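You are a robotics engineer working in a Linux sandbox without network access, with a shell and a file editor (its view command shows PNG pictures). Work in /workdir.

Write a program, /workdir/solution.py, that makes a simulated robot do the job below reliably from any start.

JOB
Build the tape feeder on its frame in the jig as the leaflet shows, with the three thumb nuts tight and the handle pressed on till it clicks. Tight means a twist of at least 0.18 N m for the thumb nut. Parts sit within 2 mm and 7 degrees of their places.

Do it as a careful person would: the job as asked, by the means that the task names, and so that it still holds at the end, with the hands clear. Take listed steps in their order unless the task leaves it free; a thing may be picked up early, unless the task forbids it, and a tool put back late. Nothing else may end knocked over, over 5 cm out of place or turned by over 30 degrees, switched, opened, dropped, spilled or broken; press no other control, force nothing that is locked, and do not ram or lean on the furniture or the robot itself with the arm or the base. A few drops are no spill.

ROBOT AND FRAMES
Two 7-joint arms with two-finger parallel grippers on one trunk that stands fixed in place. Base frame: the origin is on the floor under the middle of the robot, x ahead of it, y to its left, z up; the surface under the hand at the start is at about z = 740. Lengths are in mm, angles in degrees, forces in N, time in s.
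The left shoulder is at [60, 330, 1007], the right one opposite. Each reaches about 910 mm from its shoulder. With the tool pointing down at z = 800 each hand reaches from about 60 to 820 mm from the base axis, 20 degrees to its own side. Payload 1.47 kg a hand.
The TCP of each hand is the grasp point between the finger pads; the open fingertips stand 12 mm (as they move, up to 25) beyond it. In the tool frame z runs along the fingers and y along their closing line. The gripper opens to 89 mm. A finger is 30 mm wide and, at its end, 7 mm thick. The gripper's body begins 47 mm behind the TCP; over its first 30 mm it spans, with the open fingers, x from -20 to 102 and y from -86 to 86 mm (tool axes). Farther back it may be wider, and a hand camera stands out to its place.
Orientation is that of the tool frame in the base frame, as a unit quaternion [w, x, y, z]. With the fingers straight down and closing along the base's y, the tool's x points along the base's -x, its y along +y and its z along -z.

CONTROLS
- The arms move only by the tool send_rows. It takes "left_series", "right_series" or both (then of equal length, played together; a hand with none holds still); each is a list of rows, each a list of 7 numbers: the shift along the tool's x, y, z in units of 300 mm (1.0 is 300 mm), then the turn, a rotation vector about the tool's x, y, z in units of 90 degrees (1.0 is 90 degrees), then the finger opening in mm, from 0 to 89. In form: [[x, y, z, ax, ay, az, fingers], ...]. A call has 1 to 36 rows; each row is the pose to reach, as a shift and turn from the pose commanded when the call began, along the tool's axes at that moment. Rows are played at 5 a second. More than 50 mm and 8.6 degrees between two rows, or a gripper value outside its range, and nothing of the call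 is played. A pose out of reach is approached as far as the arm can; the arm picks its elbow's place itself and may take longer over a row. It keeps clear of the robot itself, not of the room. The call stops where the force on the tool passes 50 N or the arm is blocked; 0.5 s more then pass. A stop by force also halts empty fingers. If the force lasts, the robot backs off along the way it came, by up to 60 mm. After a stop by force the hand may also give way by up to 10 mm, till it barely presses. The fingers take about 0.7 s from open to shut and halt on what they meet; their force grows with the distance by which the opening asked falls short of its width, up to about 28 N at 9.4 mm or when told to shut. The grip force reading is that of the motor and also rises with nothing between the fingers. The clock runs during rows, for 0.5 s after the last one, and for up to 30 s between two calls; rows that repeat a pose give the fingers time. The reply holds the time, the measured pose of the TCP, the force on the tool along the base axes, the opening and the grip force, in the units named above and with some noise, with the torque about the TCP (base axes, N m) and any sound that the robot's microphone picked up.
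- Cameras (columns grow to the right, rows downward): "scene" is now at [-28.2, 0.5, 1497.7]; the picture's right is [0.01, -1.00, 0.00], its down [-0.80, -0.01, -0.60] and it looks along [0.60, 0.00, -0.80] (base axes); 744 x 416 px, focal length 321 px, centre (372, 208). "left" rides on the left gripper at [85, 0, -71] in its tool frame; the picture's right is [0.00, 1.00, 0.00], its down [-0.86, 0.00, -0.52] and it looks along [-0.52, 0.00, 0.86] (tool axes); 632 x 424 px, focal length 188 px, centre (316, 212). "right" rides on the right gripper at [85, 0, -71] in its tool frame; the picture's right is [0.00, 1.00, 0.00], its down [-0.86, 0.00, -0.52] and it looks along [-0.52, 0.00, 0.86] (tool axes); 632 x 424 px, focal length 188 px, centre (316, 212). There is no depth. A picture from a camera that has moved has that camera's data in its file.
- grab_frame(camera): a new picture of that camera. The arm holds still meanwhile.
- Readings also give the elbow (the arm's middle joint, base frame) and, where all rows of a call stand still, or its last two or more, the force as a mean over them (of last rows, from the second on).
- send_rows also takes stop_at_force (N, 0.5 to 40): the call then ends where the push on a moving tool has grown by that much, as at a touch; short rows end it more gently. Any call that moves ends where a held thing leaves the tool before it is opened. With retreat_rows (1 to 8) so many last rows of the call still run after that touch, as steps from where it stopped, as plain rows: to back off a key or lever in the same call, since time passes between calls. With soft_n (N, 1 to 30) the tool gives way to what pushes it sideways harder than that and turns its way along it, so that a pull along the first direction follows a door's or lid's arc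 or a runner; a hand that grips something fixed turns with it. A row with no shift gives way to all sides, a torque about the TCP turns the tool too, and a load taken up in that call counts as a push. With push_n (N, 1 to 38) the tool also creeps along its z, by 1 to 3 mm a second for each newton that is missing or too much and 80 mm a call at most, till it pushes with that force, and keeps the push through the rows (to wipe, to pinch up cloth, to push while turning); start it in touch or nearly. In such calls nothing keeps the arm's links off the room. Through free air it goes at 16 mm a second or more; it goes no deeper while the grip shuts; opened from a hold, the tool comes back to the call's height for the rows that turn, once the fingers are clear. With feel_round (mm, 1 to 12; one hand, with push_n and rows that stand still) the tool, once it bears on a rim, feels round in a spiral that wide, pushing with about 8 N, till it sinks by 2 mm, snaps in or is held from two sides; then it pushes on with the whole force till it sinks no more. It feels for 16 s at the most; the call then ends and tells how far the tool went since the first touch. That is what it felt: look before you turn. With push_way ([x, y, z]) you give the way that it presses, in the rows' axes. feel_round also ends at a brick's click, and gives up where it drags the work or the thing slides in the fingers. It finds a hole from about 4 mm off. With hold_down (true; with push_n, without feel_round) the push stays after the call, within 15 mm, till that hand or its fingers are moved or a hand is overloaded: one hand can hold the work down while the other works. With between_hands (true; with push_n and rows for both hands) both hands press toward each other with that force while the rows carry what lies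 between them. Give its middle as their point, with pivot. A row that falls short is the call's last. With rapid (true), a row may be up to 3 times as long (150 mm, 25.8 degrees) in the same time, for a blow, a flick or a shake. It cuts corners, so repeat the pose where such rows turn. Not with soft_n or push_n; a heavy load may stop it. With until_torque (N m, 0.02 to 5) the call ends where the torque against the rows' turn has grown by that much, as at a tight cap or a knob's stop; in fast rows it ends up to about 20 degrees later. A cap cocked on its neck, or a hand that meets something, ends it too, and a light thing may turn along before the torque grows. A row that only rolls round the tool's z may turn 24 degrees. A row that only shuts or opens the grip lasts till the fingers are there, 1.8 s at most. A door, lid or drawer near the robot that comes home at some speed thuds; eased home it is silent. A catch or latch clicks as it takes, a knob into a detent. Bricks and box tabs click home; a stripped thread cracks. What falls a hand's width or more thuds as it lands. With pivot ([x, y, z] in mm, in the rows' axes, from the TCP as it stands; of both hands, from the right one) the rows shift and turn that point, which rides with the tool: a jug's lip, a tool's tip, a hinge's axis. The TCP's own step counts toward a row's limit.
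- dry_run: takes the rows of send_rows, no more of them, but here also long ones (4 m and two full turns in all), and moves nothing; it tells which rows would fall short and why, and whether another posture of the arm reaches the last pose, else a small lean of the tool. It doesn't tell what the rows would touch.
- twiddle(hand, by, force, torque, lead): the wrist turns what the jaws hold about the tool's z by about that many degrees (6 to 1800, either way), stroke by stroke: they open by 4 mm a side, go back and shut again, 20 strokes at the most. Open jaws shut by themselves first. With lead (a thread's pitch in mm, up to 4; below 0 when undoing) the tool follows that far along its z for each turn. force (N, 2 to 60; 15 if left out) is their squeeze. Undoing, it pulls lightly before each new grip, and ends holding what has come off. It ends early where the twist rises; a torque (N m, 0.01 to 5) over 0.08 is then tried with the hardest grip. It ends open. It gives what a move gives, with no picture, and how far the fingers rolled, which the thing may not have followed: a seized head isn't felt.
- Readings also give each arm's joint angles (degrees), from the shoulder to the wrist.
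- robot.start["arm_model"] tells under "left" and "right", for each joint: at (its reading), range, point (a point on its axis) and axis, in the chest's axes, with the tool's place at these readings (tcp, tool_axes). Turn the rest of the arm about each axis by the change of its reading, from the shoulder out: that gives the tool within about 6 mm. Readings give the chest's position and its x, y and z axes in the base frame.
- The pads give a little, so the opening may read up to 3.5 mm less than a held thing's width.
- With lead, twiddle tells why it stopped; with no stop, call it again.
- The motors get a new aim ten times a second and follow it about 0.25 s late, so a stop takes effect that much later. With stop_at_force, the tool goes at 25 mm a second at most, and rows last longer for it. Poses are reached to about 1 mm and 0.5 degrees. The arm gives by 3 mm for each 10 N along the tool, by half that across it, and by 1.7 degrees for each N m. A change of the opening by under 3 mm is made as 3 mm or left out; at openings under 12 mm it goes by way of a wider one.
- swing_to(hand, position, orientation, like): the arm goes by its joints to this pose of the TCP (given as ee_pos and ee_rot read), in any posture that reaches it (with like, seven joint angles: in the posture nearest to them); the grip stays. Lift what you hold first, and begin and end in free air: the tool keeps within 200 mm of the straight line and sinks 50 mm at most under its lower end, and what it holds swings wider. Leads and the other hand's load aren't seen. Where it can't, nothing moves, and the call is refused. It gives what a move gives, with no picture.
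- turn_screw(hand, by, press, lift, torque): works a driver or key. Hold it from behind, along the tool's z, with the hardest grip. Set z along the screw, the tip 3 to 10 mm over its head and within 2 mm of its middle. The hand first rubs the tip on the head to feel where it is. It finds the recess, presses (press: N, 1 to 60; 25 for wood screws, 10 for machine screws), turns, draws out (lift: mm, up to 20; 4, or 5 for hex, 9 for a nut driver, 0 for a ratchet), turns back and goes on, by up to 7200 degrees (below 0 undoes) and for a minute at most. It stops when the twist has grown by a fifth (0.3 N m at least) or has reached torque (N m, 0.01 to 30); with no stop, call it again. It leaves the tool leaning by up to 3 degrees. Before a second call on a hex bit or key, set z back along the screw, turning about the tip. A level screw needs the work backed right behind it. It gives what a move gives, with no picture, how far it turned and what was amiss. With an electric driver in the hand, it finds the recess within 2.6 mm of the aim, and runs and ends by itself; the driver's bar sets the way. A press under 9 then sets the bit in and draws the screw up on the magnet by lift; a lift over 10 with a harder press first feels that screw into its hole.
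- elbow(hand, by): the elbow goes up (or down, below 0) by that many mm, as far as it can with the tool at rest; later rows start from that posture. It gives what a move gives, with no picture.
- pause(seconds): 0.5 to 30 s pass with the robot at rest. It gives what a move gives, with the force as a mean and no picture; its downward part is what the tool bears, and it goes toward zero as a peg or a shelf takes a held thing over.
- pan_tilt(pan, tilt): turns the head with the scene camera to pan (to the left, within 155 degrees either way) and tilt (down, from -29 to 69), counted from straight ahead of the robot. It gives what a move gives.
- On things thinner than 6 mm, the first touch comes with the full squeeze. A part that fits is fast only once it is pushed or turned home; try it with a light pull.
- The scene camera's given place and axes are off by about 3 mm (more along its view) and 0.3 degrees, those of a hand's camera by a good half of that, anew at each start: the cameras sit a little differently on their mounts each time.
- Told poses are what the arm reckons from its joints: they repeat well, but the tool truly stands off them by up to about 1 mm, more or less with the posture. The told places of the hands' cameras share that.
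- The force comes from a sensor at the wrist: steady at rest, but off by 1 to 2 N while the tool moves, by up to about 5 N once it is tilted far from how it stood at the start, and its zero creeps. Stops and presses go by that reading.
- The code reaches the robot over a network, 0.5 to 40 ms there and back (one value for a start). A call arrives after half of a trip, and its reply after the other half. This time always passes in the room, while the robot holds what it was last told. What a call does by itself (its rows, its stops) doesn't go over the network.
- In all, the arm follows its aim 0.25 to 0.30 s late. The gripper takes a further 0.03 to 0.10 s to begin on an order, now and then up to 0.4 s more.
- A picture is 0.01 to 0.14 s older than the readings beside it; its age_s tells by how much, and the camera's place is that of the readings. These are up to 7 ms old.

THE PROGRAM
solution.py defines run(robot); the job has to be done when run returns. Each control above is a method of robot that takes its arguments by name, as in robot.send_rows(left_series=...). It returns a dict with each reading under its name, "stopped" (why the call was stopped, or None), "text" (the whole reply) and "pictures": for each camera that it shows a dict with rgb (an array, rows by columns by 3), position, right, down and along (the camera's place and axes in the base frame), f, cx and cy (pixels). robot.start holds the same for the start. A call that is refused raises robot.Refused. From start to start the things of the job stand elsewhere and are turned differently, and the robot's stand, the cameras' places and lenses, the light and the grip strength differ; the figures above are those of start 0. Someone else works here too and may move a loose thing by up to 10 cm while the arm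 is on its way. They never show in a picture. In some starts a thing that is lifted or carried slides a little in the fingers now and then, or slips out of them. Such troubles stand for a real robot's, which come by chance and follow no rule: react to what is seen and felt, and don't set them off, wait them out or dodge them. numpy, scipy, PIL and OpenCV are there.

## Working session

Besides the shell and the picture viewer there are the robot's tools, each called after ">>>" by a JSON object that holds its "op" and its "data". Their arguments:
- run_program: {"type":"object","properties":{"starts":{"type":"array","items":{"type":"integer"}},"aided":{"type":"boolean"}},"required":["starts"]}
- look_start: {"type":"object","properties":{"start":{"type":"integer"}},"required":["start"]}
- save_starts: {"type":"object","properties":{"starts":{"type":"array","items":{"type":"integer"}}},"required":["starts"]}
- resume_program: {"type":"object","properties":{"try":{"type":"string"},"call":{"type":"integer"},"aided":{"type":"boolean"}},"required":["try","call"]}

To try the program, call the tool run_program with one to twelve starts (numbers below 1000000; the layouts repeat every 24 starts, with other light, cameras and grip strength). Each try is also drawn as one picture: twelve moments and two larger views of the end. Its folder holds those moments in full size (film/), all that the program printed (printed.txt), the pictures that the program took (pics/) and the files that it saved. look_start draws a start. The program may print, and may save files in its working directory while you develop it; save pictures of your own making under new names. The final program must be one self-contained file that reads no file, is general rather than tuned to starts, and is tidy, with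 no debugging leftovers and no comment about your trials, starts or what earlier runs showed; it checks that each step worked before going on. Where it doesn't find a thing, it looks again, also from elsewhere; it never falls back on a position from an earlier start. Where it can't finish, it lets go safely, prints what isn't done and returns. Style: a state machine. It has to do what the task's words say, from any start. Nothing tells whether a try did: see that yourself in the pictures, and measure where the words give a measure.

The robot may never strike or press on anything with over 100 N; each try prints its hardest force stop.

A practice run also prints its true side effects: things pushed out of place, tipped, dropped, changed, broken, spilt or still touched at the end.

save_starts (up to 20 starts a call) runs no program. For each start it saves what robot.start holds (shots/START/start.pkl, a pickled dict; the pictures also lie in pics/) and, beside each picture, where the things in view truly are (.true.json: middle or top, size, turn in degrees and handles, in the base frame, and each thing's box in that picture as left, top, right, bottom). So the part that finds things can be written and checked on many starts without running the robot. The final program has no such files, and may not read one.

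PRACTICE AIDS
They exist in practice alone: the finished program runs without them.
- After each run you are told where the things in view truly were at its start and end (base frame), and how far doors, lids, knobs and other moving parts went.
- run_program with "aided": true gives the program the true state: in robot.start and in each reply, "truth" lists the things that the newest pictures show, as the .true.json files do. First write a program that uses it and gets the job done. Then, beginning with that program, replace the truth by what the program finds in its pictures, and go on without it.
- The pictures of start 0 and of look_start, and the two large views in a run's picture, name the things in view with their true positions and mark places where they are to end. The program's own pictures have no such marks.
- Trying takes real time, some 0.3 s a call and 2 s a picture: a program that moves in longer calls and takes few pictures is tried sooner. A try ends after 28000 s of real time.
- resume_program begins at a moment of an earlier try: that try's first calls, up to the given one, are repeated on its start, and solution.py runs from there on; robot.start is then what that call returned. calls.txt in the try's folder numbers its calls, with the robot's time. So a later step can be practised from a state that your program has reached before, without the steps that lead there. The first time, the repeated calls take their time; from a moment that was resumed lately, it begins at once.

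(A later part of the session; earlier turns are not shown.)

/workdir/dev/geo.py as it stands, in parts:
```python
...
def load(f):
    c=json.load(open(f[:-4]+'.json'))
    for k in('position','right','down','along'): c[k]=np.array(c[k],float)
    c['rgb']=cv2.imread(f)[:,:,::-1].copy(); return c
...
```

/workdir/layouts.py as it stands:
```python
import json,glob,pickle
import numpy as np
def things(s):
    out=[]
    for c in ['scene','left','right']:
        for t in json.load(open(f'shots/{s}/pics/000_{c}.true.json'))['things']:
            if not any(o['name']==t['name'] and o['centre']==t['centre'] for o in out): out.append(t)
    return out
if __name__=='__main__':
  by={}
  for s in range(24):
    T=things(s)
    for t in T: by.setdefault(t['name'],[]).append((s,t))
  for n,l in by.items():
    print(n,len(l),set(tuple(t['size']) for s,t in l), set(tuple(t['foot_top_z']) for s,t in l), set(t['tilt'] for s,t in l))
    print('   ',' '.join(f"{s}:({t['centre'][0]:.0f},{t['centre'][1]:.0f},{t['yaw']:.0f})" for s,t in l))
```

View /workdir/runs/041_start109/leaflet.png

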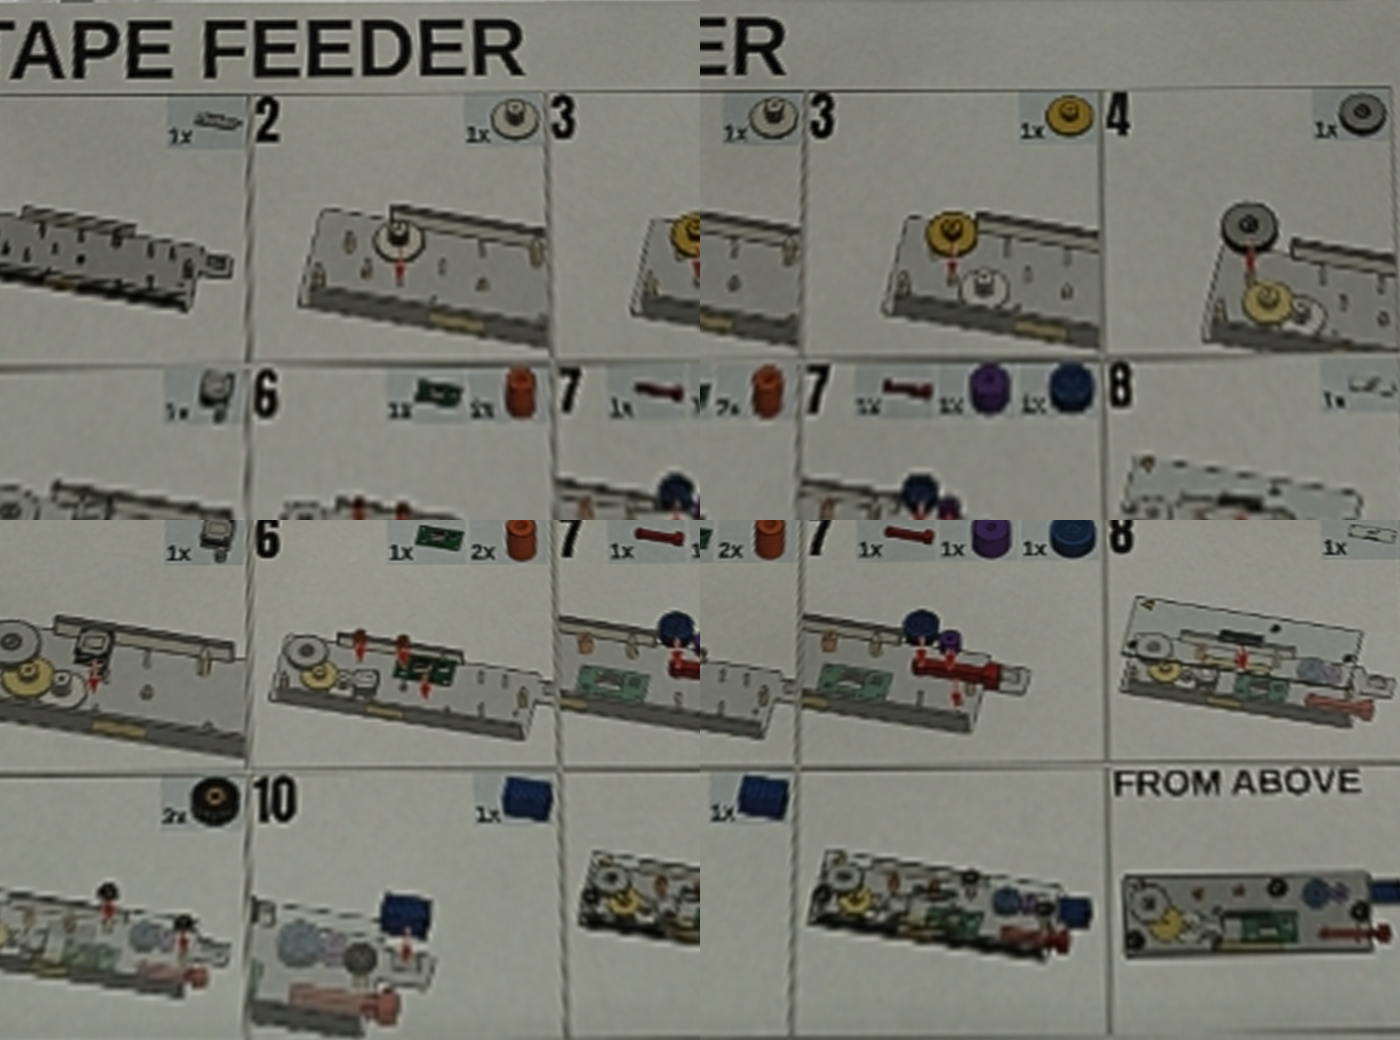

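```bash
cd /workdir && python - <<'EOF'
import pickle,cv2,numpy as np
rows=[]
for r in('040_start109','040_start104'):
    L=pickle.load(open(f'runs/{r}/log.pkl','rb'))
    K=[l for l in L if l[5]['step']==14]
    sel=[[l for l in K if l[0]==s][i] for s,i in(('inspect',-1),('grasp',-2),('check',-1))]
    rows.append(np.hstack([cv2.resize(l[4]['rgb'][110:300,216:416],None,fx=2.3,fy=2.3,interpolation=cv2.INTER_CUBIC) for l in sel]))
cv2.imwrite('v1.png',np.vstack(rows)[...,::-1])
EOF
```

```text
(no output)
```

View /workdir/v1.png

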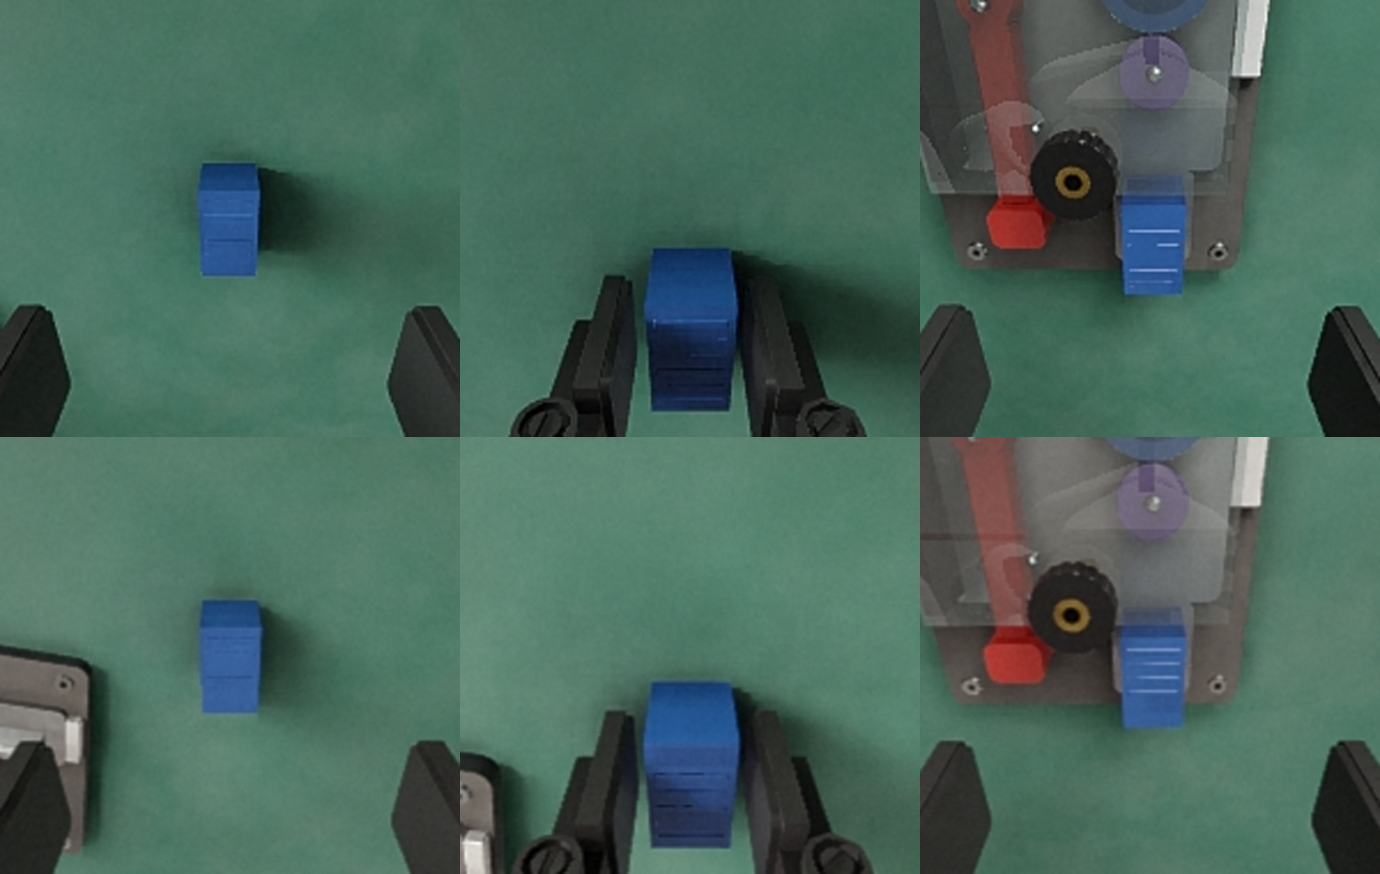

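```bash
cd /workdir && cp -r src src_bak_041 && cat src/[0-8]*.py > solution.py && python -c "import solution" && wc -l solution.py && grep -n "open(\|pickle\|truth\|imwrite\|_t(" solution.py; grep -n "print(" solution.py; md5sum solution.py
```

```text
1831 solution.py
1315:                print(f"{state.name}: {trouble}")
1317:        print("not done: " + ", ".join(step.kind.name for step in self.todo) if self.todo else "done")
1586:                print(f"the {kind.name} has been moved")
1784:        print(f"{self.step.kind.name} fitted")
254e417b6fb466c513645c6b2e6ac1d7  solution.py
```

>>> {"op": "run_program", "data": {"starts": [1000,1001,1002,1003,1004,1005]}}

```text
start 1000: the program ran to its end; ended at 1091 s after 642 calls; force stops 0; side effects: none; picture: runs/042_start1000/film.png
truly, at the start (base frame, mm): white gear middle [460.0, 174.0, 751.0], turned 87.0 degrees; yellow gear middle [542.0, 440.0, 747.0], turned -152.0 degrees; sprocket wheel middle [534.0, 277.0, 745.0], turned 95.0 degrees; stepper drive middle [376.0, 274.0, 751.0], turned 172.0 degrees; feeder control card middle [748.0, 299.0, 746.0], turned 65.0 degrees; guide roller middle [542.0, 362.0, 750.0], turned -7.0 degrees; guide roller middle [886.0, 392.0, 750.0], turned 116.0 degrees; peel wheel middle [436.0, -365.0, 749.0], turned 109.0 degrees; pinch wheel middle [594.0, -289.0, 749.0], turned 170.0 degrees; latch lever middle [762.0, -388.0, 749.0], turned 141.0 degrees; feeder side cover middle [708.0, -42.0, 748.0], turned 91.0 degrees; thumb nut middle [589.0, -351.0, 747.0], turned 124.0 degrees; thumb nut middle [495.0, -63.0, 747.0], turned -16.0 degrees; thumb nut middle [463.0, -140.0, 747.0], turned 146.0 degrees; feeder handle middle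 [844.0, -287.0, 753.0], turned 72.0 degrees; feeder frame middle [576.0, -2.0, 766.0], turned -90.0 degrees
truly, at the end (base frame, mm): white gear middle [561.0, 91.0, 762.0], turned 82.0 degrees; yellow gear middle [567.0, 121.0, 764.0], turned 165.0 degrees; sprocket wheel middle [591.0, 142.0, 768.0], turned 96.0 degrees; stepper drive middle [561.0, 64.0, 763.0], turned -90.0 degrees; feeder control card middle [559.0, -8.0, 763.0], turned -90.0 degrees; guide roller middle [603.0, 80.0, 762.0], turned -6.0 degrees; guide roller middle [605.0, 28.0, 762.0], turned 117.0 degrees; peel wheel middle [601.0, -69.0, 761.0], turned 153.0 degrees; pinch wheel middle [601.0, -98.0, 761.0], turned 179.0 degrees; latch lever middle [551.0, -115.0, 761.0], turned -90.0 degrees; feeder side cover middle [576.0, 18.0, 782.0], turned -90.0 degrees; thumb nut middle [608.0, -20.0, 784.0], turned 103.0 degrees; thumb nut middle [577.0, -124.0, 784.0], turned -30.0 degrees; thumb nut middle [545.0, 160.0, 784.0], turned 113.0 degrees; feeder handle middle [601.0, -157.0, 765.0], turned 90.0 degrees
white gear fitted
yellow gear fitted
sprocket wheel fitted
stepper drive fitted
control card fitted
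guide roller fitted
guide roller fitted
latch lever fitted
pinch wheel fitted
peel wheel fitted
side cover fitted
thumb nut fitted
thumb nut fitted
thumb nut fitted
handle fitted
done

start 1001: the program ran to its end; ended at 1128 s after 662 calls; force stops 0; side effects: none; picture: runs/042_start1001/film.png
truly, at the start (base frame, mm): white gear middle [473.0, 447.0, 751.0], turned -26.0 degrees; yellow gear middle [709.0, 471.0, 747.0], turned -23.0 degrees; sprocket wheel middle [660.0, 401.0, 745.0], turned -93.0 degrees; stepper drive middle [733.0, 251.0, 751.0], turned -135.0 degrees; feeder control card middle [369.0, 173.0, 746.0], turned 157.0 degrees; guide roller middle [584.0, 275.0, 750.0], turned -8.0 degrees; guide roller middle [742.0, 328.0, 750.0], turned 174.0 degrees; peel wheel middle [396.0, -188.0, 749.0], turned 130.0 degrees; pinch wheel middle [436.0, -93.0, 749.0], turned -117.0 degrees; latch lever middle [624.0, -356.0, 749.0], turned 11.0 degrees; feeder side cover middle [747.0, 46.0, 748.0], turned 87.0 degrees; thumb nut middle [720.0, -264.0, 747.0], turned -46.0 degrees; thumb nut middle [770.0, -334.0, 747.0], turned 53.0 degrees; thumb nut middle [780.0, -272.0, 747.0], turned -133.0 degrees; feeder handle middle [522.0, -288.0, 753.0], turned 50.0 degrees; feeder frame middle [576.0, -2.0, 766.0], turned -90.0 degrees
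truly, at the end (base frame, mm): white gear middle [562.0, 92.0, 762.0], turned -30.0 degrees; yellow gear middle [567.0, 121.0, 764.0], turned -64.0 degrees; sprocket wheel middle [592.0, 142.0, 768.0], turned -93.0 degrees; stepper drive middle [562.0, 65.0, 763.0], turned -90.0 degrees; feeder control card middle [559.0, -8.0, 763.0], turned -90.0 degrees; guide roller middle [606.0, 28.0, 762.0], turned -8.0 degrees; guide roller middle [603.0, 80.0, 762.0], turned 174.0 degrees; peel wheel middle [602.0, -68.0, 761.0], turned 139.0 degrees; pinch wheel middle [601.0, -98.0, 761.0], turned -93.0 degrees; latch lever middle [551.0, -115.0, 761.0], turned -90.0 degrees; feeder side cover middle [577.0, 19.0, 782.0], turned -90.0 degrees; thumb nut middle [544.0, 160.0, 784.0], turned -77.0 degrees; thumb nut middle [608.0, -20.0, 784.0], turned 24.0 degrees; thumb nut middle [577.0, -124.0, 784.0], turned 120.0 degrees; feeder handle middle [601.0, -157.0, 765.0], turned 90.0 degrees
white gear fitted
yellow gear fitted
sprocket wheel fitted
stepper drive fitted
control card fitted
guide roller fitted
guide roller fitted
latch lever fitted
pinch wheel fitted
peel wheel fitted
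GRASP: the side cover is not between the fingers
side cover fitted
thumb nut fitted
thumb nut fitted
thumb nut fitted
handle fitted
done

start 1002: the program ran to its end; ended at 937 s after 285 calls; force stops 0; side effects: none; picture: runs/042_start1002/film.png
truly, at the start (base frame, mm): white gear middle [345.0, 265.0, 751.0], turned 59.0 degrees; yellow gear middle [657.0, 406.0, 747.0], turned 18.0 degrees; sprocket wheel middle [685.0, 553.0, 745.0], turned -132.0 degrees; stepper drive middle [759.0, 344.0, 751.0], turned -58.0 degrees; feeder control card middle [403.0, 385.0, 746.0], turned 61.0 degrees; guide roller middle [654.0, 119.0, 750.0], turned 3.0 degrees; guide roller middle [850.0, 400.0, 750.0], turned -143.0 degrees; peel wheel middle [365.0, 109.0, 749.0], turned -38.0 degrees; pinch wheel middle [456.0, -177.0, 749.0], turned 62.0 degrees; latch lever middle [553.0, -164.0, 749.0], turned 145.0 degrees; feeder side cover middle [747.0, 82.0, 748.0], turned -90.0 degrees; thumb nut middle [681.0, -180.0, 747.0], turned -127.0 degrees; thumb nut middle [662.0, -95.0, 747.0], turned 145.0 degrees; thumb nut middle [838.0, -125.0, 747.0], turned -42.0 degrees; feeder handle middle [390.0, -80.0, 753.0], turned 88.0 degrees; feeder frame middle [576.0, 98.0, 766.0], turned -90.0 degrees
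truly, at the end (base frame, mm): white gear middle [561.0, 192.0, 762.0], turned 58.0 degrees; yellow gear middle [566.0, 221.0, 764.0], turned -19.0 degrees; sprocket wheel middle [591.0, 242.0, 768.0], turned -132.0 degrees; stepper drive middle [561.0, 164.0, 763.0], turned -90.0 degrees; feeder control card middle [559.0, 92.0, 763.0], turned -90.0 degrees; guide roller middle [603.0, 179.0, 762.0], turned 2.0 degrees; guide roller middle [850.0, 400.0, 750.0], turned -143.0 degrees; peel wheel middle [365.0, 109.0, 749.0], turned -38.0 degrees; pinch wheel middle [456.0, -177.0, 749.0], turned 62.0 degrees; latch lever middle [553.0, -164.0, 749.0], turned 145.0 degrees; feeder side cover middle [747.0, 82.0, 748.0], turned -90.0 degrees; thumb nut middle [681.0, -180.0, 747.0], turned -127.0 degrees; thumb nut middle [662.0, -95.0, 747.0], turned 145.0 degrees; thumb nut middle [838.0, -125.0, 747.0], turned -42.0 degrees; feeder handle middle [390.0, -80.0, 753.0], turned 88.0 degrees
white gear fitted
yellow gear fitted
sprocket wheel fitted
stepper drive fitted
control card fitted
guide roller fitted
INSPECT: there is no way to take the guide roller
SEEK: there is no way to take the guide roller
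SEEK: there is no way to take the guide roller
SEEK: there is no way to take the guide roller
SEEK: there is no way to take the guide roller
SEEK: there is no way to take the guide roller
SEEK: there is no way to take the guide roller
SEEK: there is no way to take the guide roller
SEEK: there is no way to take the guide roller
SEEK: there is no way to take the guide roller
SEEK: there is no way to take the guide roller
SEEK: there is no way to take the guide roller
SEEK: there is no way to take the guide roller
SEEK: there is no way to take the guide roller
SEEK: there is no way to take the guide roller
not done: guide roller, latch lever, pinch wheel, peel wheel, side cover, thumb nut, thumb nut, thumb nut, handle

start 1003: the program ran to its end; ended at 1071 s after 643 calls; force stops 0; side effects: none; picture: runs/042_start1003/film.png
truly, at the start (base frame, mm): white gear middle [424.0, 191.0, 751.0], turned 134.0 degrees; yellow gear middle [657.0, 244.0, 747.0], turned 125.0 degrees; sprocket wheel middle [371.0, 61.0, 745.0], turned 123.0 degrees; stepper drive middle [768.0, 422.0, 751.0], turned -20.0 degrees; feeder control card middle [866.0, 300.0, 746.0], turned 110.0 degrees; guide roller middle [460.0, 305.0, 750.0], turned 63.0 degrees; guide roller middle [588.0, 364.0, 750.0], turned 139.0 degrees; peel wheel middle [881.0, -274.0, 749.0], turned 161.0 degrees; pinch wheel middle [534.0, -422.0, 749.0], turned -122.0 degrees; latch lever middle [358.0, -265.0, 749.0], turned -8.0 degrees; feeder side cover middle [726.0, -43.0, 748.0], turned -85.0 degrees; thumb nut middle [641.0, -531.0, 747.0], turned -49.0 degrees; thumb nut middle [413.0, -162.0, 747.0], turned 60.0 degrees; thumb nut middle [454.0, -325.0, 747.0], turned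 -17.0 degrees; feeder handle middle [668.0, -276.0, 753.0], turned -40.0 degrees; feeder frame middle [576.0, -52.0, 766.0], turned -90.0 degrees
truly, at the end (base frame, mm): white gear middle [562.0, 42.0, 762.0], turned 133.0 degrees; yellow gear middle [567.0, 72.0, 764.0], turned 75.0 degrees; sprocket wheel middle [591.0, 92.0, 768.0], turned 123.0 degrees; stepper drive middle [562.0, 15.0, 763.0], turned -90.0 degrees; feeder control card middle [559.0, -58.0, 763.0], turned -90.0 degrees; guide roller middle [605.0, -22.0, 762.0], turned 63.0 degrees; guide roller middle [603.0, 30.0, 762.0], turned 144.0 degrees; peel wheel middle [601.0, -118.0, 761.0], turned 134.0 degrees; pinch wheel middle [601.0, -148.0, 761.0], turned -117.0 degrees; latch lever middle [551.0, -165.0, 761.0], turned -90.0 degrees; feeder side cover middle [576.0, -31.0, 782.0], turned -90.0 degrees; thumb nut middle [608.0, -70.0, 784.0], turned -78.0 degrees; thumb nut middle [544.0, 110.0, 784.0], turned 28.0 degrees; thumb nut middle [577.0, -174.0, 784.0], turned -43.0 degrees; feeder handle middle [601.0, -207.0, 765.0], turned 90.0 degrees
white gear fitted
CARRY: the left arm did not get through: stopped in row 10 (left hand): the held thing left the tool; the commanded pose is now the measured one
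yellow gear fitted
sprocket wheel fitted
stepper drive fitted
control card fitted
guide roller fitted
guide roller fitted
latch lever fitted
pinch wheel fitted
peel wheel fitted
CARRY: the side cover has slipped out
side cover fitted
thumb nut fitted
thumb nut fitted
thumb nut fitted
handle fitted
done

start 1004: the program ran to its end; ended at 960 s after 578 calls; force stops 0; side effects: none; picture: runs/042_start1004/film.png
truly, at the start (base frame, mm): white gear middle [728.0, 373.0, 751.0], turned -171.0 degrees; yellow gear middle [425.0, 111.0, 747.0], turned 3.0 degrees; sprocket wheel middle [623.0, 482.0, 745.0], turned -53.0 degrees; stepper drive middle [635.0, 286.0, 751.0], turned -64.0 degrees; feeder control card middle [735.0, 236.0, 746.0], turned -121.0 degrees; guide roller middle [514.0, 271.0, 750.0], turned 97.0 degrees; guide roller middle [462.0, 303.0, 750.0], turned 97.0 degrees; peel wheel middle [392.0, -128.0, 749.0], turned -100.0 degrees; pinch wheel middle [840.0, -264.0, 749.0], turned -112.0 degrees; latch lever middle [490.0, -290.0, 749.0], turned 118.0 degrees; feeder side cover middle [720.0, -12.0, 748.0], turned -87.0 degrees; thumb nut middle [763.0, -452.0, 747.0], turned -85.0 degrees; thumb nut middle [713.0, -203.0, 747.0], turned 4.0 degrees; thumb nut middle [641.0, -318.0, 747.0], turned 23.0 degrees; feeder handle middle [576.0, -309.0, 753.0], turned -20.0 degrees; feeder frame middle [576.0, -2.0, 766.0], turned -90.0 degrees
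truly, at the end (base frame, mm): white gear middle [562.0, 92.0, 762.0], turned -178.0 degrees; yellow gear middle [567.0, 121.0, 764.0], turned -7.0 degrees; sprocket wheel middle [592.0, 142.0, 768.0], turned -54.0 degrees; stepper drive middle [562.0, 64.0, 763.0], turned -90.0 degrees; feeder control card middle [560.0, -8.0, 763.0], turned -90.0 degrees; guide roller middle [603.0, 80.0, 762.0], turned 97.0 degrees; guide roller middle [605.0, 28.0, 762.0], turned 92.0 degrees; peel wheel middle [601.0, -68.0, 761.0], turned -90.0 degrees; pinch wheel middle [601.0, -98.0, 761.0], turned -35.0 degrees; latch lever middle [551.0, -115.0, 761.0], turned -90.0 degrees; feeder side cover middle [577.0, 19.0, 782.0], turned -90.0 degrees; thumb nut middle [577.0, -124.0, 784.0], turned -107.0 degrees; thumb nut middle [544.0, 160.0, 784.0], turned -29.0 degrees; thumb nut middle [608.0, -20.0, 784.0], turned -6.0 degrees; feeder handle middle [601.0, -157.0, 765.0], turned 90.0 degrees
white gear fitted
yellow gear fitted
sprocket wheel fitted
stepper drive fitted
control card fitted
guide roller fitted
guide roller fitted
latch lever fitted
pinch wheel fitted
peel wheel fitted
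side cover fitted
thumb nut fitted
thumb nut fitted
thumb nut fitted
handle fitted
done

start 1005: the program ran to its end; ended at 1045 s after 611 calls; force stops 0; side effects: none; picture: runs/042_start1005/film.png
truly, at the start (base frame, mm): white gear middle [518.0, 157.0, 751.0], turned 79.0 degrees; yellow gear middle [831.0, 247.0, 747.0], turned -6.0 degrees; sprocket wheel middle [688.0, 227.0, 745.0], turned -16.0 degrees; stepper drive middle [602.0, 343.0, 751.0], turned -90.0 degrees; feeder control card middle [760.0, 122.0, 746.0], turned -90.0 degrees; guide roller middle [333.0, 176.0, 750.0], turned 28.0 degrees; guide roller middle [708.0, 283.0, 750.0], turned 56.0 degrees; peel wheel middle [363.0, -441.0, 749.0], turned -136.0 degrees; pinch wheel middle [344.0, -134.0, 749.0], turned -41.0 degrees; latch lever middle [842.0, -519.0, 749.0], turned 155.0 degrees; feeder side cover middle [718.0, -92.0, 748.0], turned -96.0 degrees; thumb nut middle [519.0, -391.0, 747.0], turned -132.0 degrees; thumb nut middle [653.0, -355.0, 747.0], turned -83.0 degrees; thumb nut middle [716.0, -286.0, 747.0], turned -117.0 degrees; feeder handle middle [713.0, -462.0, 753.0], turned 14.0 degrees; feeder frame middle [576.0, -102.0, 766.0], turned -90.0 degrees
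truly, at the end (base frame, mm): white gear middle [562.0, -8.0, 762.0], turned 86.0 degrees; yellow gear middle [567.0, 21.0, 764.0], turned 5.0 degrees; sprocket wheel middle [591.0, 42.0, 768.0], turned -15.0 degrees; stepper drive middle [562.0, -35.0, 763.0], turned -90.0 degrees; feeder control card middle [559.0, -108.0, 763.0], turned -90.0 degrees; guide roller middle [605.0, -72.0, 762.0], turned 31.0 degrees; guide roller middle [603.0, -20.0, 762.0], turned 54.0 degrees; peel wheel middle [601.0, -168.0, 761.0], turned -85.0 degrees; pinch wheel middle [601.0, -198.0, 761.0], turned -47.0 degrees; latch lever middle [551.0, -215.0, 761.0], turned -90.0 degrees; feeder side cover middle [576.0, -82.0, 782.0], turned -90.0 degrees; thumb nut middle [545.0, 60.0, 784.0], turned -157.0 degrees; thumb nut middle [608.0, -120.0, 784.0], turned -109.0 degrees; thumb nut middle [577.0, -224.0, 784.0], turned -145.0 degrees; feeder handle middle [601.0, -257.0, 765.0], turned 90.0 degrees
white gear fitted
GRASP: the yellow gear is not between the fingers
yellow gear fitted
sprocket wheel fitted
stepper drive fitted
control card fitted
guide roller fitted
guide roller fitted
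latch lever fitted
pinch wheel fitted
peel wheel fitted
side cover fitted
thumb nut fitted
thumb nut fitted
thumb nut fitted
handle fitted
done
```

```bash
cd /workdir && ls runs/042_start1002/pics | head -12; ls runs/042_start1002/pics | wc -l; cat runs/042_start1002/pics/$(ls runs/042_start1002/pics | grep "scene.json" | tail -1); cat dev/lib.py; grep -n "plan " runs/032_start90/trace.txt | sed -n '11,20p' | cut -c1-170; grep -o '"name": "tape feeder leaflet"[^}]*' shots/18/pics/*scene.true.json | head -2; python -c "
import json,glob
for f in glob.glob('shots/18/pics/*scene*.true.json'):
    t=json.load(open(f)); t=t['things'] if isinstance(t,dict) else t
    print([x for x in t if 'leaf' in x['name']])"
```

```text
000_left.json
000_left.png
000_right.json
000_right.png
000_scene.json
000_scene.png
009_scene.json
009_scene.png
011_left.json
011_left.png
015_left.json
015_left.png
216
{"position": [-25.1, -0.1, 1502.0], "right": [-0.001, -1.0, 0.0], "down": [-0.7666, 0.0008, -0.6421], "along": [0.6421, -0.0006, -0.7666], "f": 334.1, "cx": 372.0, "cy": 208.0, "age_s": 0.019}import sys,os,glob,pickle,time
os.chdir('/workdir'); sys.path.insert(0,'/workdir'); sys.path.insert(0,'/workdir/dev')
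for _f in sorted(glob.glob('/workdir/src/[0-8]*.py')): exec(compile(open(_f).read(),_f,'exec'))
import layouts, geo
np.set_printoptions(precision=2,suppress=True,linewidth=200)
KINDS={'white gear':WHITE_GEAR,'yellow gear':YELLOW_GEAR,'sprocket wheel':SPROCKET,'stepper drive':STEPPER,'guide roller':ROLLER,'peel wheel':PEEL_WHEEL,'pinch wheel':PINCH_WHEEL,'thumb nut':NUT,'feeder handle':HANDLE,'latch lever':LEVER,'feeder control card':CARD,'feeder side cover':COVER}
def true_things(s):
    T=layouts.things(s%24)
    f=[t for t in T if t['name']=='feeder frame'][0]['centre']
    return Thing(FRAME,pose_of(f[0],f[1]+21,PLATE_Z,-90)),[Thing(KINDS[t['name']],pose_of(*t['centre'][:2],740,t['yaw'])) for t in T if t['name'] in KINDS]
def views_of(run,tag=None,mount=None):
    L=pickle.load(open(f'runs/{run}/log.pkl','rb'))
    return [View(l[4],(mount or {}).get(l[1],np.eye(4)),None if l[2] is None else Body(hand_shape(round(l[3]),0,False),l[2])) for l in L if tag in (None,l[0])]
def overlay(view,bodies,sc=3,pad=20,box=None,screens=()):
    px=[view.outline(b,screens)[1] for b in bodies]; allp=np.concatenate([np.zeros((0,2)),*px])
    if box is None:
        box=np.r_[np.maximum(allp.min(0)-pad,0),allp.max(0)+pad].astype(int) if len(allp) else np.array([0,0,632,340])
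    box=np.array(box)
    im=cv2.resize(view.rgb[box[1]:box[3],box[0]:box[2]].astype(np.uint8),None,fx=sc,fy=sc,interpolation=cv2.INTER_CUBIC)
    for p,c in zip(px,[(255,0,255),(0,255,255),(255,255,0)]*9):
        for u,v in (p-box[:2]+.5)*sc-.5: cv2.circle(im,(int(u*16),int(v*16)),14,c,-1,cv2.LINE_AA,4)
    return im
245:  plan left cost 0.7 w14.1 [658.4 119.0 769.2 180.0 0.0 -0.0] [695.0 300.0 769.2 180.0 -0.0 0.0] part [653.4 119.0] -0.0 score 0.93
249:  plan left cost 4.4 w14.1 [659.1 119.3 769.2 5.7 0.0 -0.0] [598.0 181.6 780.9 165.0 -0.0 0.0] part [654.1 118.9] 5.7 score 1.00
283:  plan left cost 8.0 w14 [832.3 409.3 773.0 333.3 -20.2 0.0] [720.0 270.0 773.1 84.8 -20.0 0.0] part [849.8 400.5] 7.0 score 0.97
288:  plan left cost 12.6 w14 [840.5 401.1 770.6 175.1 42.6 0.0] [690.0 300.0 771.3 87.3 40.0 0.0] part [849.5 400.3] 6.4 score 0.99
315:  plan left cost 0.6 w14.1 [684.3 292.1 769.2 181.8 -0.0 0.0] [599.8 128.3 780.9 180.0 -0.0 0.0] part [689.2 292.3] 61.8 score 0.00
319:  plan left cost 0.6 w14.1 [684.7 291.9 769.2 182.0 -0.0 0.0] [599.8 128.3 780.9 180.0 -0.0 0.0] part [689.7 292.1] 2.0 score 0.99
352:  plan right cost 3.6 w12.0 [565.3 -172.3 769.1 144.8 -0.0 -0.0] [550.7 0.3 780.8 270.0 -0.0 0.0] part [553.1 -163.6] 144.8 score 0.86
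358:  plan right cost 3.6 w12.0 [565.4 -172.4 769.1 144.5 0.0 0.0] [550.7 0.3 780.8 270.0 -0.0 0.0] part [553.2 -163.7] 144.5 score 0.87
384:  plan right cost 2.9 w12.0 [472.5 -45.4 769.1 270.4 -0.0 0.0] [550.7 0.3 780.8 270.0 -0.0 0.0] part [472.6 -60.4] -89.6 score 0.00
389:  plan right cost 2.9 w12.0 [472.5 -45.3 769.1 270.6 -0.0 0.0] [550.7 0.3 780.8 270.0 -0.0 0.0] part [472.6 -60.3] -89.4 score 0.81
[]
```

View /workdir/runs/042_start1002/film.png

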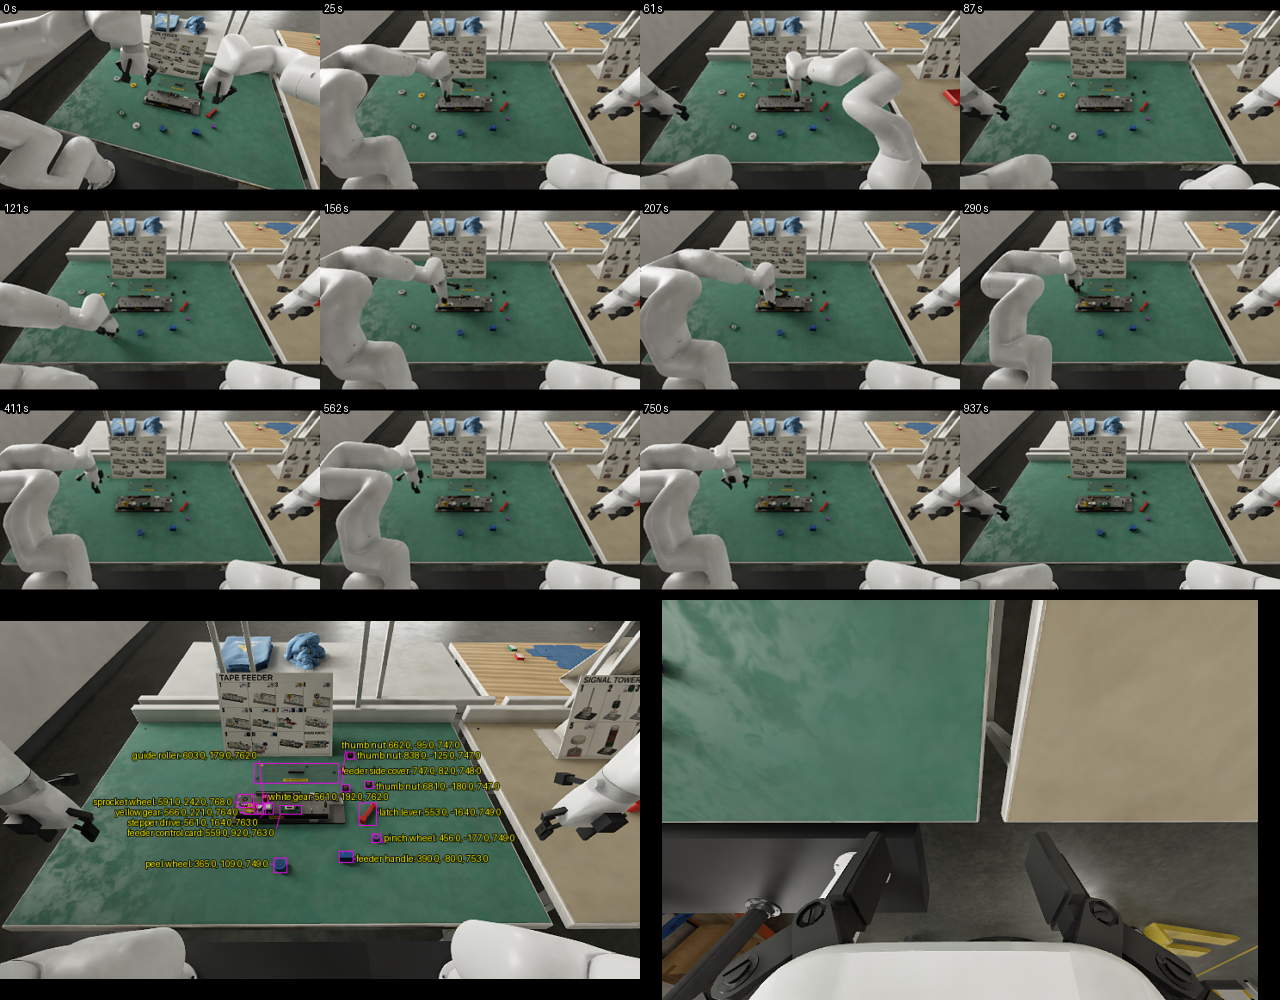

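```bash
cd /workdir && wc -l src/*.py && cat src/40_plan.py
```

```text
  244 src/00_head.py
  189 src/10_models.py
  283 src/20_vision.py
  144 src/25_fallen.py
  184 src/30_arm.py
  201 src/40_plan.py
  586 src/50_job.py
 1831 total


# ---------------------------------------------------------------- planning a transfer

TILTS = (0, 20, 33, 45)
SPARE_AT_PICK = 9.0             # how much wider than a part the fingers come down


@dataclass
class Transfer:
    """One arm takes a part at one stance and leaves it at another."""
    cost: float
    arm: Arm
    grip: Grip
    spare: float
    pick: np.ndarray
    drop: np.ndarray
    start: np.ndarray           # the part's poses once it is gripped, and when it is left
    goal: np.ndarray


def holds(kind, tilts):
    """The ways to hold a part, the best first: (cost, grip, the hand's pose in the part's axes)."""
    ways = []
    for grip, tilt, flip in itertools.product(kind.grips, tilts, (0, 180) if kind.period else (0,)):
        anchor = 8.5 + tilt / 10 if tilt else 0.0       # leaning pads hold with their lower corner
        depth = grip.depth + (15 - anchor) * math.sin(math.radians(tilt))
        for slide in (0,) if tilt else grip.slides:
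            pose = pose_of(grip.x, 0, depth, grip.yaw) @ pose_of(slide, 0, 0, flip, tilt)
            ways.append((grip.cost + tilt / 6 + abs(slide) / 10, grip,
                         pose @ pose_of(-anchor, 0, finger_reach(grip.width))))
    return sorted(ways, key=lambda way: way[0])


def clearance(body, obstacles, within=25.0):
    return min((body.gap(other, within) for other in obstacles
                if apart(other.pose, body.pose) < other.reach + body.reach + within), default=within)


def best_stance(arm, kind, pose, hold, hand, obstacles, room, liking):
    """The best (cost, stance) for a hold on a part at `pose`, among the part's turns that are all one."""
    options = []
    for turn in np.arange(0, 360, kind.period or 15):
        stance = arm.stance_of(pose @ pose_of(0, 0, 0, turn) @ hold)
        slack, wrist = min(arm.slack(stance), arm.slack(raised(stance, 70))), arm.wrist_turn(stance)
        if slack > 0 and wrist < (70 if stance[4] > 1 else 160):
            options.append((max(0, 15 - slack) / 10 + (wrist / 120) ** 2 + liking(stance), stance))
    best = math.inf, None
    for cost, stance in sorted(options, key=lambda option: option[0]):
        if cost >= best[0]:
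            break
        gap = clearance(Body(hand, pose_of(*stance)), obstacles)
        cost += max(0, room + 4 - gap) ** 2 / 6
        if gap > room and cost < best[0]:
            best = cost, stance
    return best


def plan_transfer(arms, thing, goal, obstacles, tilts=TILTS, liking=lambda stance: 0, skew=0):
    """The best way to bring a thing to `goal` in one hold, or None; shutting may turn it by `skew`."""
    best, kind = None, thing.kind
    start, spare = thing.pose @ pose_of(0, 0, 0, skew), SPARE_AT_PICK + 0.8 * abs(skew)
    for (cost, grip, hold), arm in itertools.product(holds(kind, tilts), arms):
        if best and cost >= best.cost:
            break
        to_drop, drop = best_stance(arm, kind, goal, hold, hand_shape(grip.width, grip.spare), obstacles,
                                    0.3, liking)
        if drop is None:
            continue
        to_pick, pick = best_stance(arm, kind, start, hold, hand_shape(grip.width, spare), obstacles,
                                    2.0, lambda stance: abs(stance[3] - drop[3]) / 180)
        cost += to_drop + to_pick
        if pick is not None and (best is None or cost < best.cost):
            best = Transfer(cost, arm, grip, spare, pick, drop, start, goal)
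    return best


def spots(near):
    """Places in the middle of the bench, the nearest to those poses first."""
    grid = np.array(list(itertools.product(range(360, 760, 30), range(-420, 421, 30))))
    return sorted(grid, key=lambda spot: sum(np.sum((spot - pose[:2, 3]) ** 2) for pose in near))


def free_places(thing, obstacles, near):
    """Poses on the bench where a thing stands well clear of all else."""
    for spot in spots(near):
        for turn in (0, 45, -45, 90, -90) if thing.kind.period else (0,):
            body = Body(thing.shape, pose_of(*spot, BENCH_Z, yaw_of(thing.pose) + turn))
            if clearance(body, obstacles, 30) >= 30:
                yield body.pose


def plan_relay(arms, thing, goal, obstacles):
    """A transfer to a free place on the bench from where an upright hand brings the thing to `goal`."""
    places = (place for place in free_places(thing, obstacles, (thing.pose, goal))
              if plan_transfer(arms, Thing(thing.kind, place), goal, obstacles, (0,)))
    tries = itertools.tee(itertools.islice(places, 80), 5)
    for skew, places in zip((0, 12, -12, 24, -24), tries):
        for place in places:
            transfer = plan_transfer(arms, thing, place, obstacles, (*TILTS, 57), skew=skew)
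            if transfer:
                return transfer
    return None


# ---------------------------------------------------------------- planning to right a fallen part

RELEASES = np.array([pose_of(0, 0, 0, 0, tilt, roll) for tilt in range(-30, 77, 5) for roll in range(-60, 61, 10)
                     if lean_of(pose_of(0, 0, 0, 0, tilt, roll)) < 76])
RELEASE_UPS = RELEASES[:, 2, :3]
WOBBLE_AXES = np.r_[np.zeros((1, 3)), np.eye(3), -np.eye(3)]
SPARE_AT_RELEASE = 7.0


@cache
def hand_depths(width):
    """How far the hand extends under its TCP in each of the releases."""
    return -(hand_shape(width, SPARE_AT_RELEASE).wire @ RELEASE_UPS.T).min(0)


def pinches(thing, random, count=4000):
    """Draws ways to take a part between two opposite faces that are not too flat: (cost, width, the hand's pose)."""
    prisms = [prism for prism in thing.shape.prisms if prism.high > prism.low]
    for _ in range(count):
        prism = prisms[random.integers(len(prisms))]
        centre, height = prism.outline.mean(0), prism.high - prism.low
        first, second = np.roll(prism.outline - centre, random.integers(len(prism.outline)), 0)[:2]
        half = np.r_[(first + second) / 2, 0]
        axes = np.array([half, [*(second - first) / 2, 0], [0, 0, height / 2]])
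        if random.random() < 0.25:
            axes = np.array([axes[2], 0.8 * axes[0], 0.8 * np.cross(half, [0, 0, 1]) if len(prism.outline) > 4
                             else axes[1]])
        shares = random.uniform(-0.8, 0.8, 2)
        point = np.r_[centre, prism.low + height / 2] + shares @ axes[1:]
        width, *sizes = 2 * np.linalg.norm(axes, axis=1)
        x, y, slope = thing.pose[:3, :3] @ axes[0] * random.choice((-2, 2)) / width
        if not 4 < width < 72 or abs(slope) > 0.65:
            continue
        tilt, across, along = random.uniform((-30, -13, 2), (57, 13, 16))
        roll = np.clip(math.degrees(math.asin(slope)), -25, 25)
        pose = pose_of(*apply(thing.pose, point), math.degrees(math.atan2(-x, y)), tilt, roll)
        margin = min(along, 15 - abs(across), max(sizes * (1 - abs(shares)) / 2), 7)
        cost = 8 / margin + 6 / max(sizes) + 5 * abs(slope) + abs(tilt) / 15 \
            + np.linalg.norm(point - thing.shape.middle) / 15
        yield cost, round(width), pose @ pose_of(across, 0, finger_reach(width) - along)


def best_release(thing, width, held, wobbles):
    """How to lean a hand so that the part ends upright even if it wobbles: (cost, the hand's pose over the bench)."""
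    ups = RELEASE_UPS @ held[:3, :3]
    uprightness = np.r_[ups[None], thing.shape.settle(ups @ wobbles)][..., 2]
    leans = np.degrees(np.arccos(np.clip(abs(uprightness) if thing.kind.reversible else uprightness, -1, 1)))
    depths = -(apply(held, thing.shape.wire) @ RELEASE_UPS.T).min(0)
    falls = np.maximum(hand_depths(width) + 1 - depths, 0)
    costs = (8 * (leans[1:] > 15) + leans[1:] / 12).mean(0) + leans[0] / 18 + falls / 3 \
        + 2 * (1 - RELEASE_UPS[:, 2]) + 2 * abs(RELEASE_UPS[:, 1])
    best = costs.argmin()
    return costs[best], pose_of(0, 0, BENCH_Z + depths[best] + falls[best]) @ RELEASES[best]


def plan_rescue(arms, thing, goal, obstacles, random):
    """A transfer that takes a part as it lies and stands it as upright as it can on a free place, or None."""
    ways, best = [], None
    wobbles = Rotation.from_rotvec(random.uniform(12, 26) * WOBBLE_AXES, degrees=True).as_matrix()
    for cost, width, pose in pinches(thing, random):
        hand = Body(hand_shape(width), pose)
        if hand.lowest > BENCH_Z + 1.5 and hand.gap(thing, 2) > -1.5:
            to_release, release = best_release(thing, width, inverse(pose) @ thing.pose, wobbles)
            ways.append((cost + to_release + random.random(), width, pose, release))
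    for (cost, width, pose, release), arm in itertools.product(sorted(ways, key=lambda way: way[0]), arms):
        if best and cost >= best.cost:
            break
        pick = arm.stance_of(pose)
        if min(arm.slack(pick), arm.slack(raised(pick, 70))) <= 0 \
                or arm.wrist_turn(pick) > (100 if lean_of(pose) > 21 else 160):
            continue
        for spare in (10.0, 5.0):
            gap = clearance(Body(hand_shape(width, spare), pose), obstacles, 4)
            total = cost + (4 - gap) ** 2 / 4 + 10 / spare - 1 + (arm.wrist_turn(pick) / 120) ** 2
            descent = (Body(hand_shape(width + spare), pose_of(*backed(pick, by))) for by in (0, 7, 14))
            if gap > -2.5 and (best is None or total < best.cost) and all(hand.gap(thing, 2) > 1 for hand in descent):
                best = Transfer(total, arm, Grip(width, 0, spare=SPARE_AT_RELEASE), spare, pick,
                                arm.stance_of(release), thing.pose, goal)
    return best and with_free_place(best, thing, obstacles)


def with_free_place(transfer, thing, obstacles):
    """Moves a rescue's end to a free place; a hand that leans far does so across the arm's plane."""
    arm, (height, _, *leans) = transfer.arm, transfer.drop[2:]
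    held, hand = inverse(pose_of(*transfer.pick)) @ thing.pose, hand_shape(transfer.grip.width, SPARE_AT_RELEASE)
    x, y, z = pose_of(0, 0, 0, 0, *leans)[:3, 2]
    turns = [wrap(side - math.degrees(math.atan2(y, x))) for side in (-90, 90)] if z < 0.9 else range(-105, 106, 15)
    for spot in spots((thing.pose, transfer.goal)):
        yaws = [arm.bearing(spot) + 180 + turn for turn in turns if abs(turn) < 110]
        for yaw in sorted(yaws, key=lambda yaw: abs(yaw - transfer.pick[3])):
            drop = np.array([*spot, height, yaw, *leans])
            pose = pose_of(*drop)
            if 40 < arm.slack(drop) < 270 and clearance(Body(thing.shape, pose @ held), obstacles, 35) >= 35 \
                    and clearance(Body(hand, pose), obstacles) > 15:
                return replace(transfer, drop=drop, goal=pose @ held)
    return None
```

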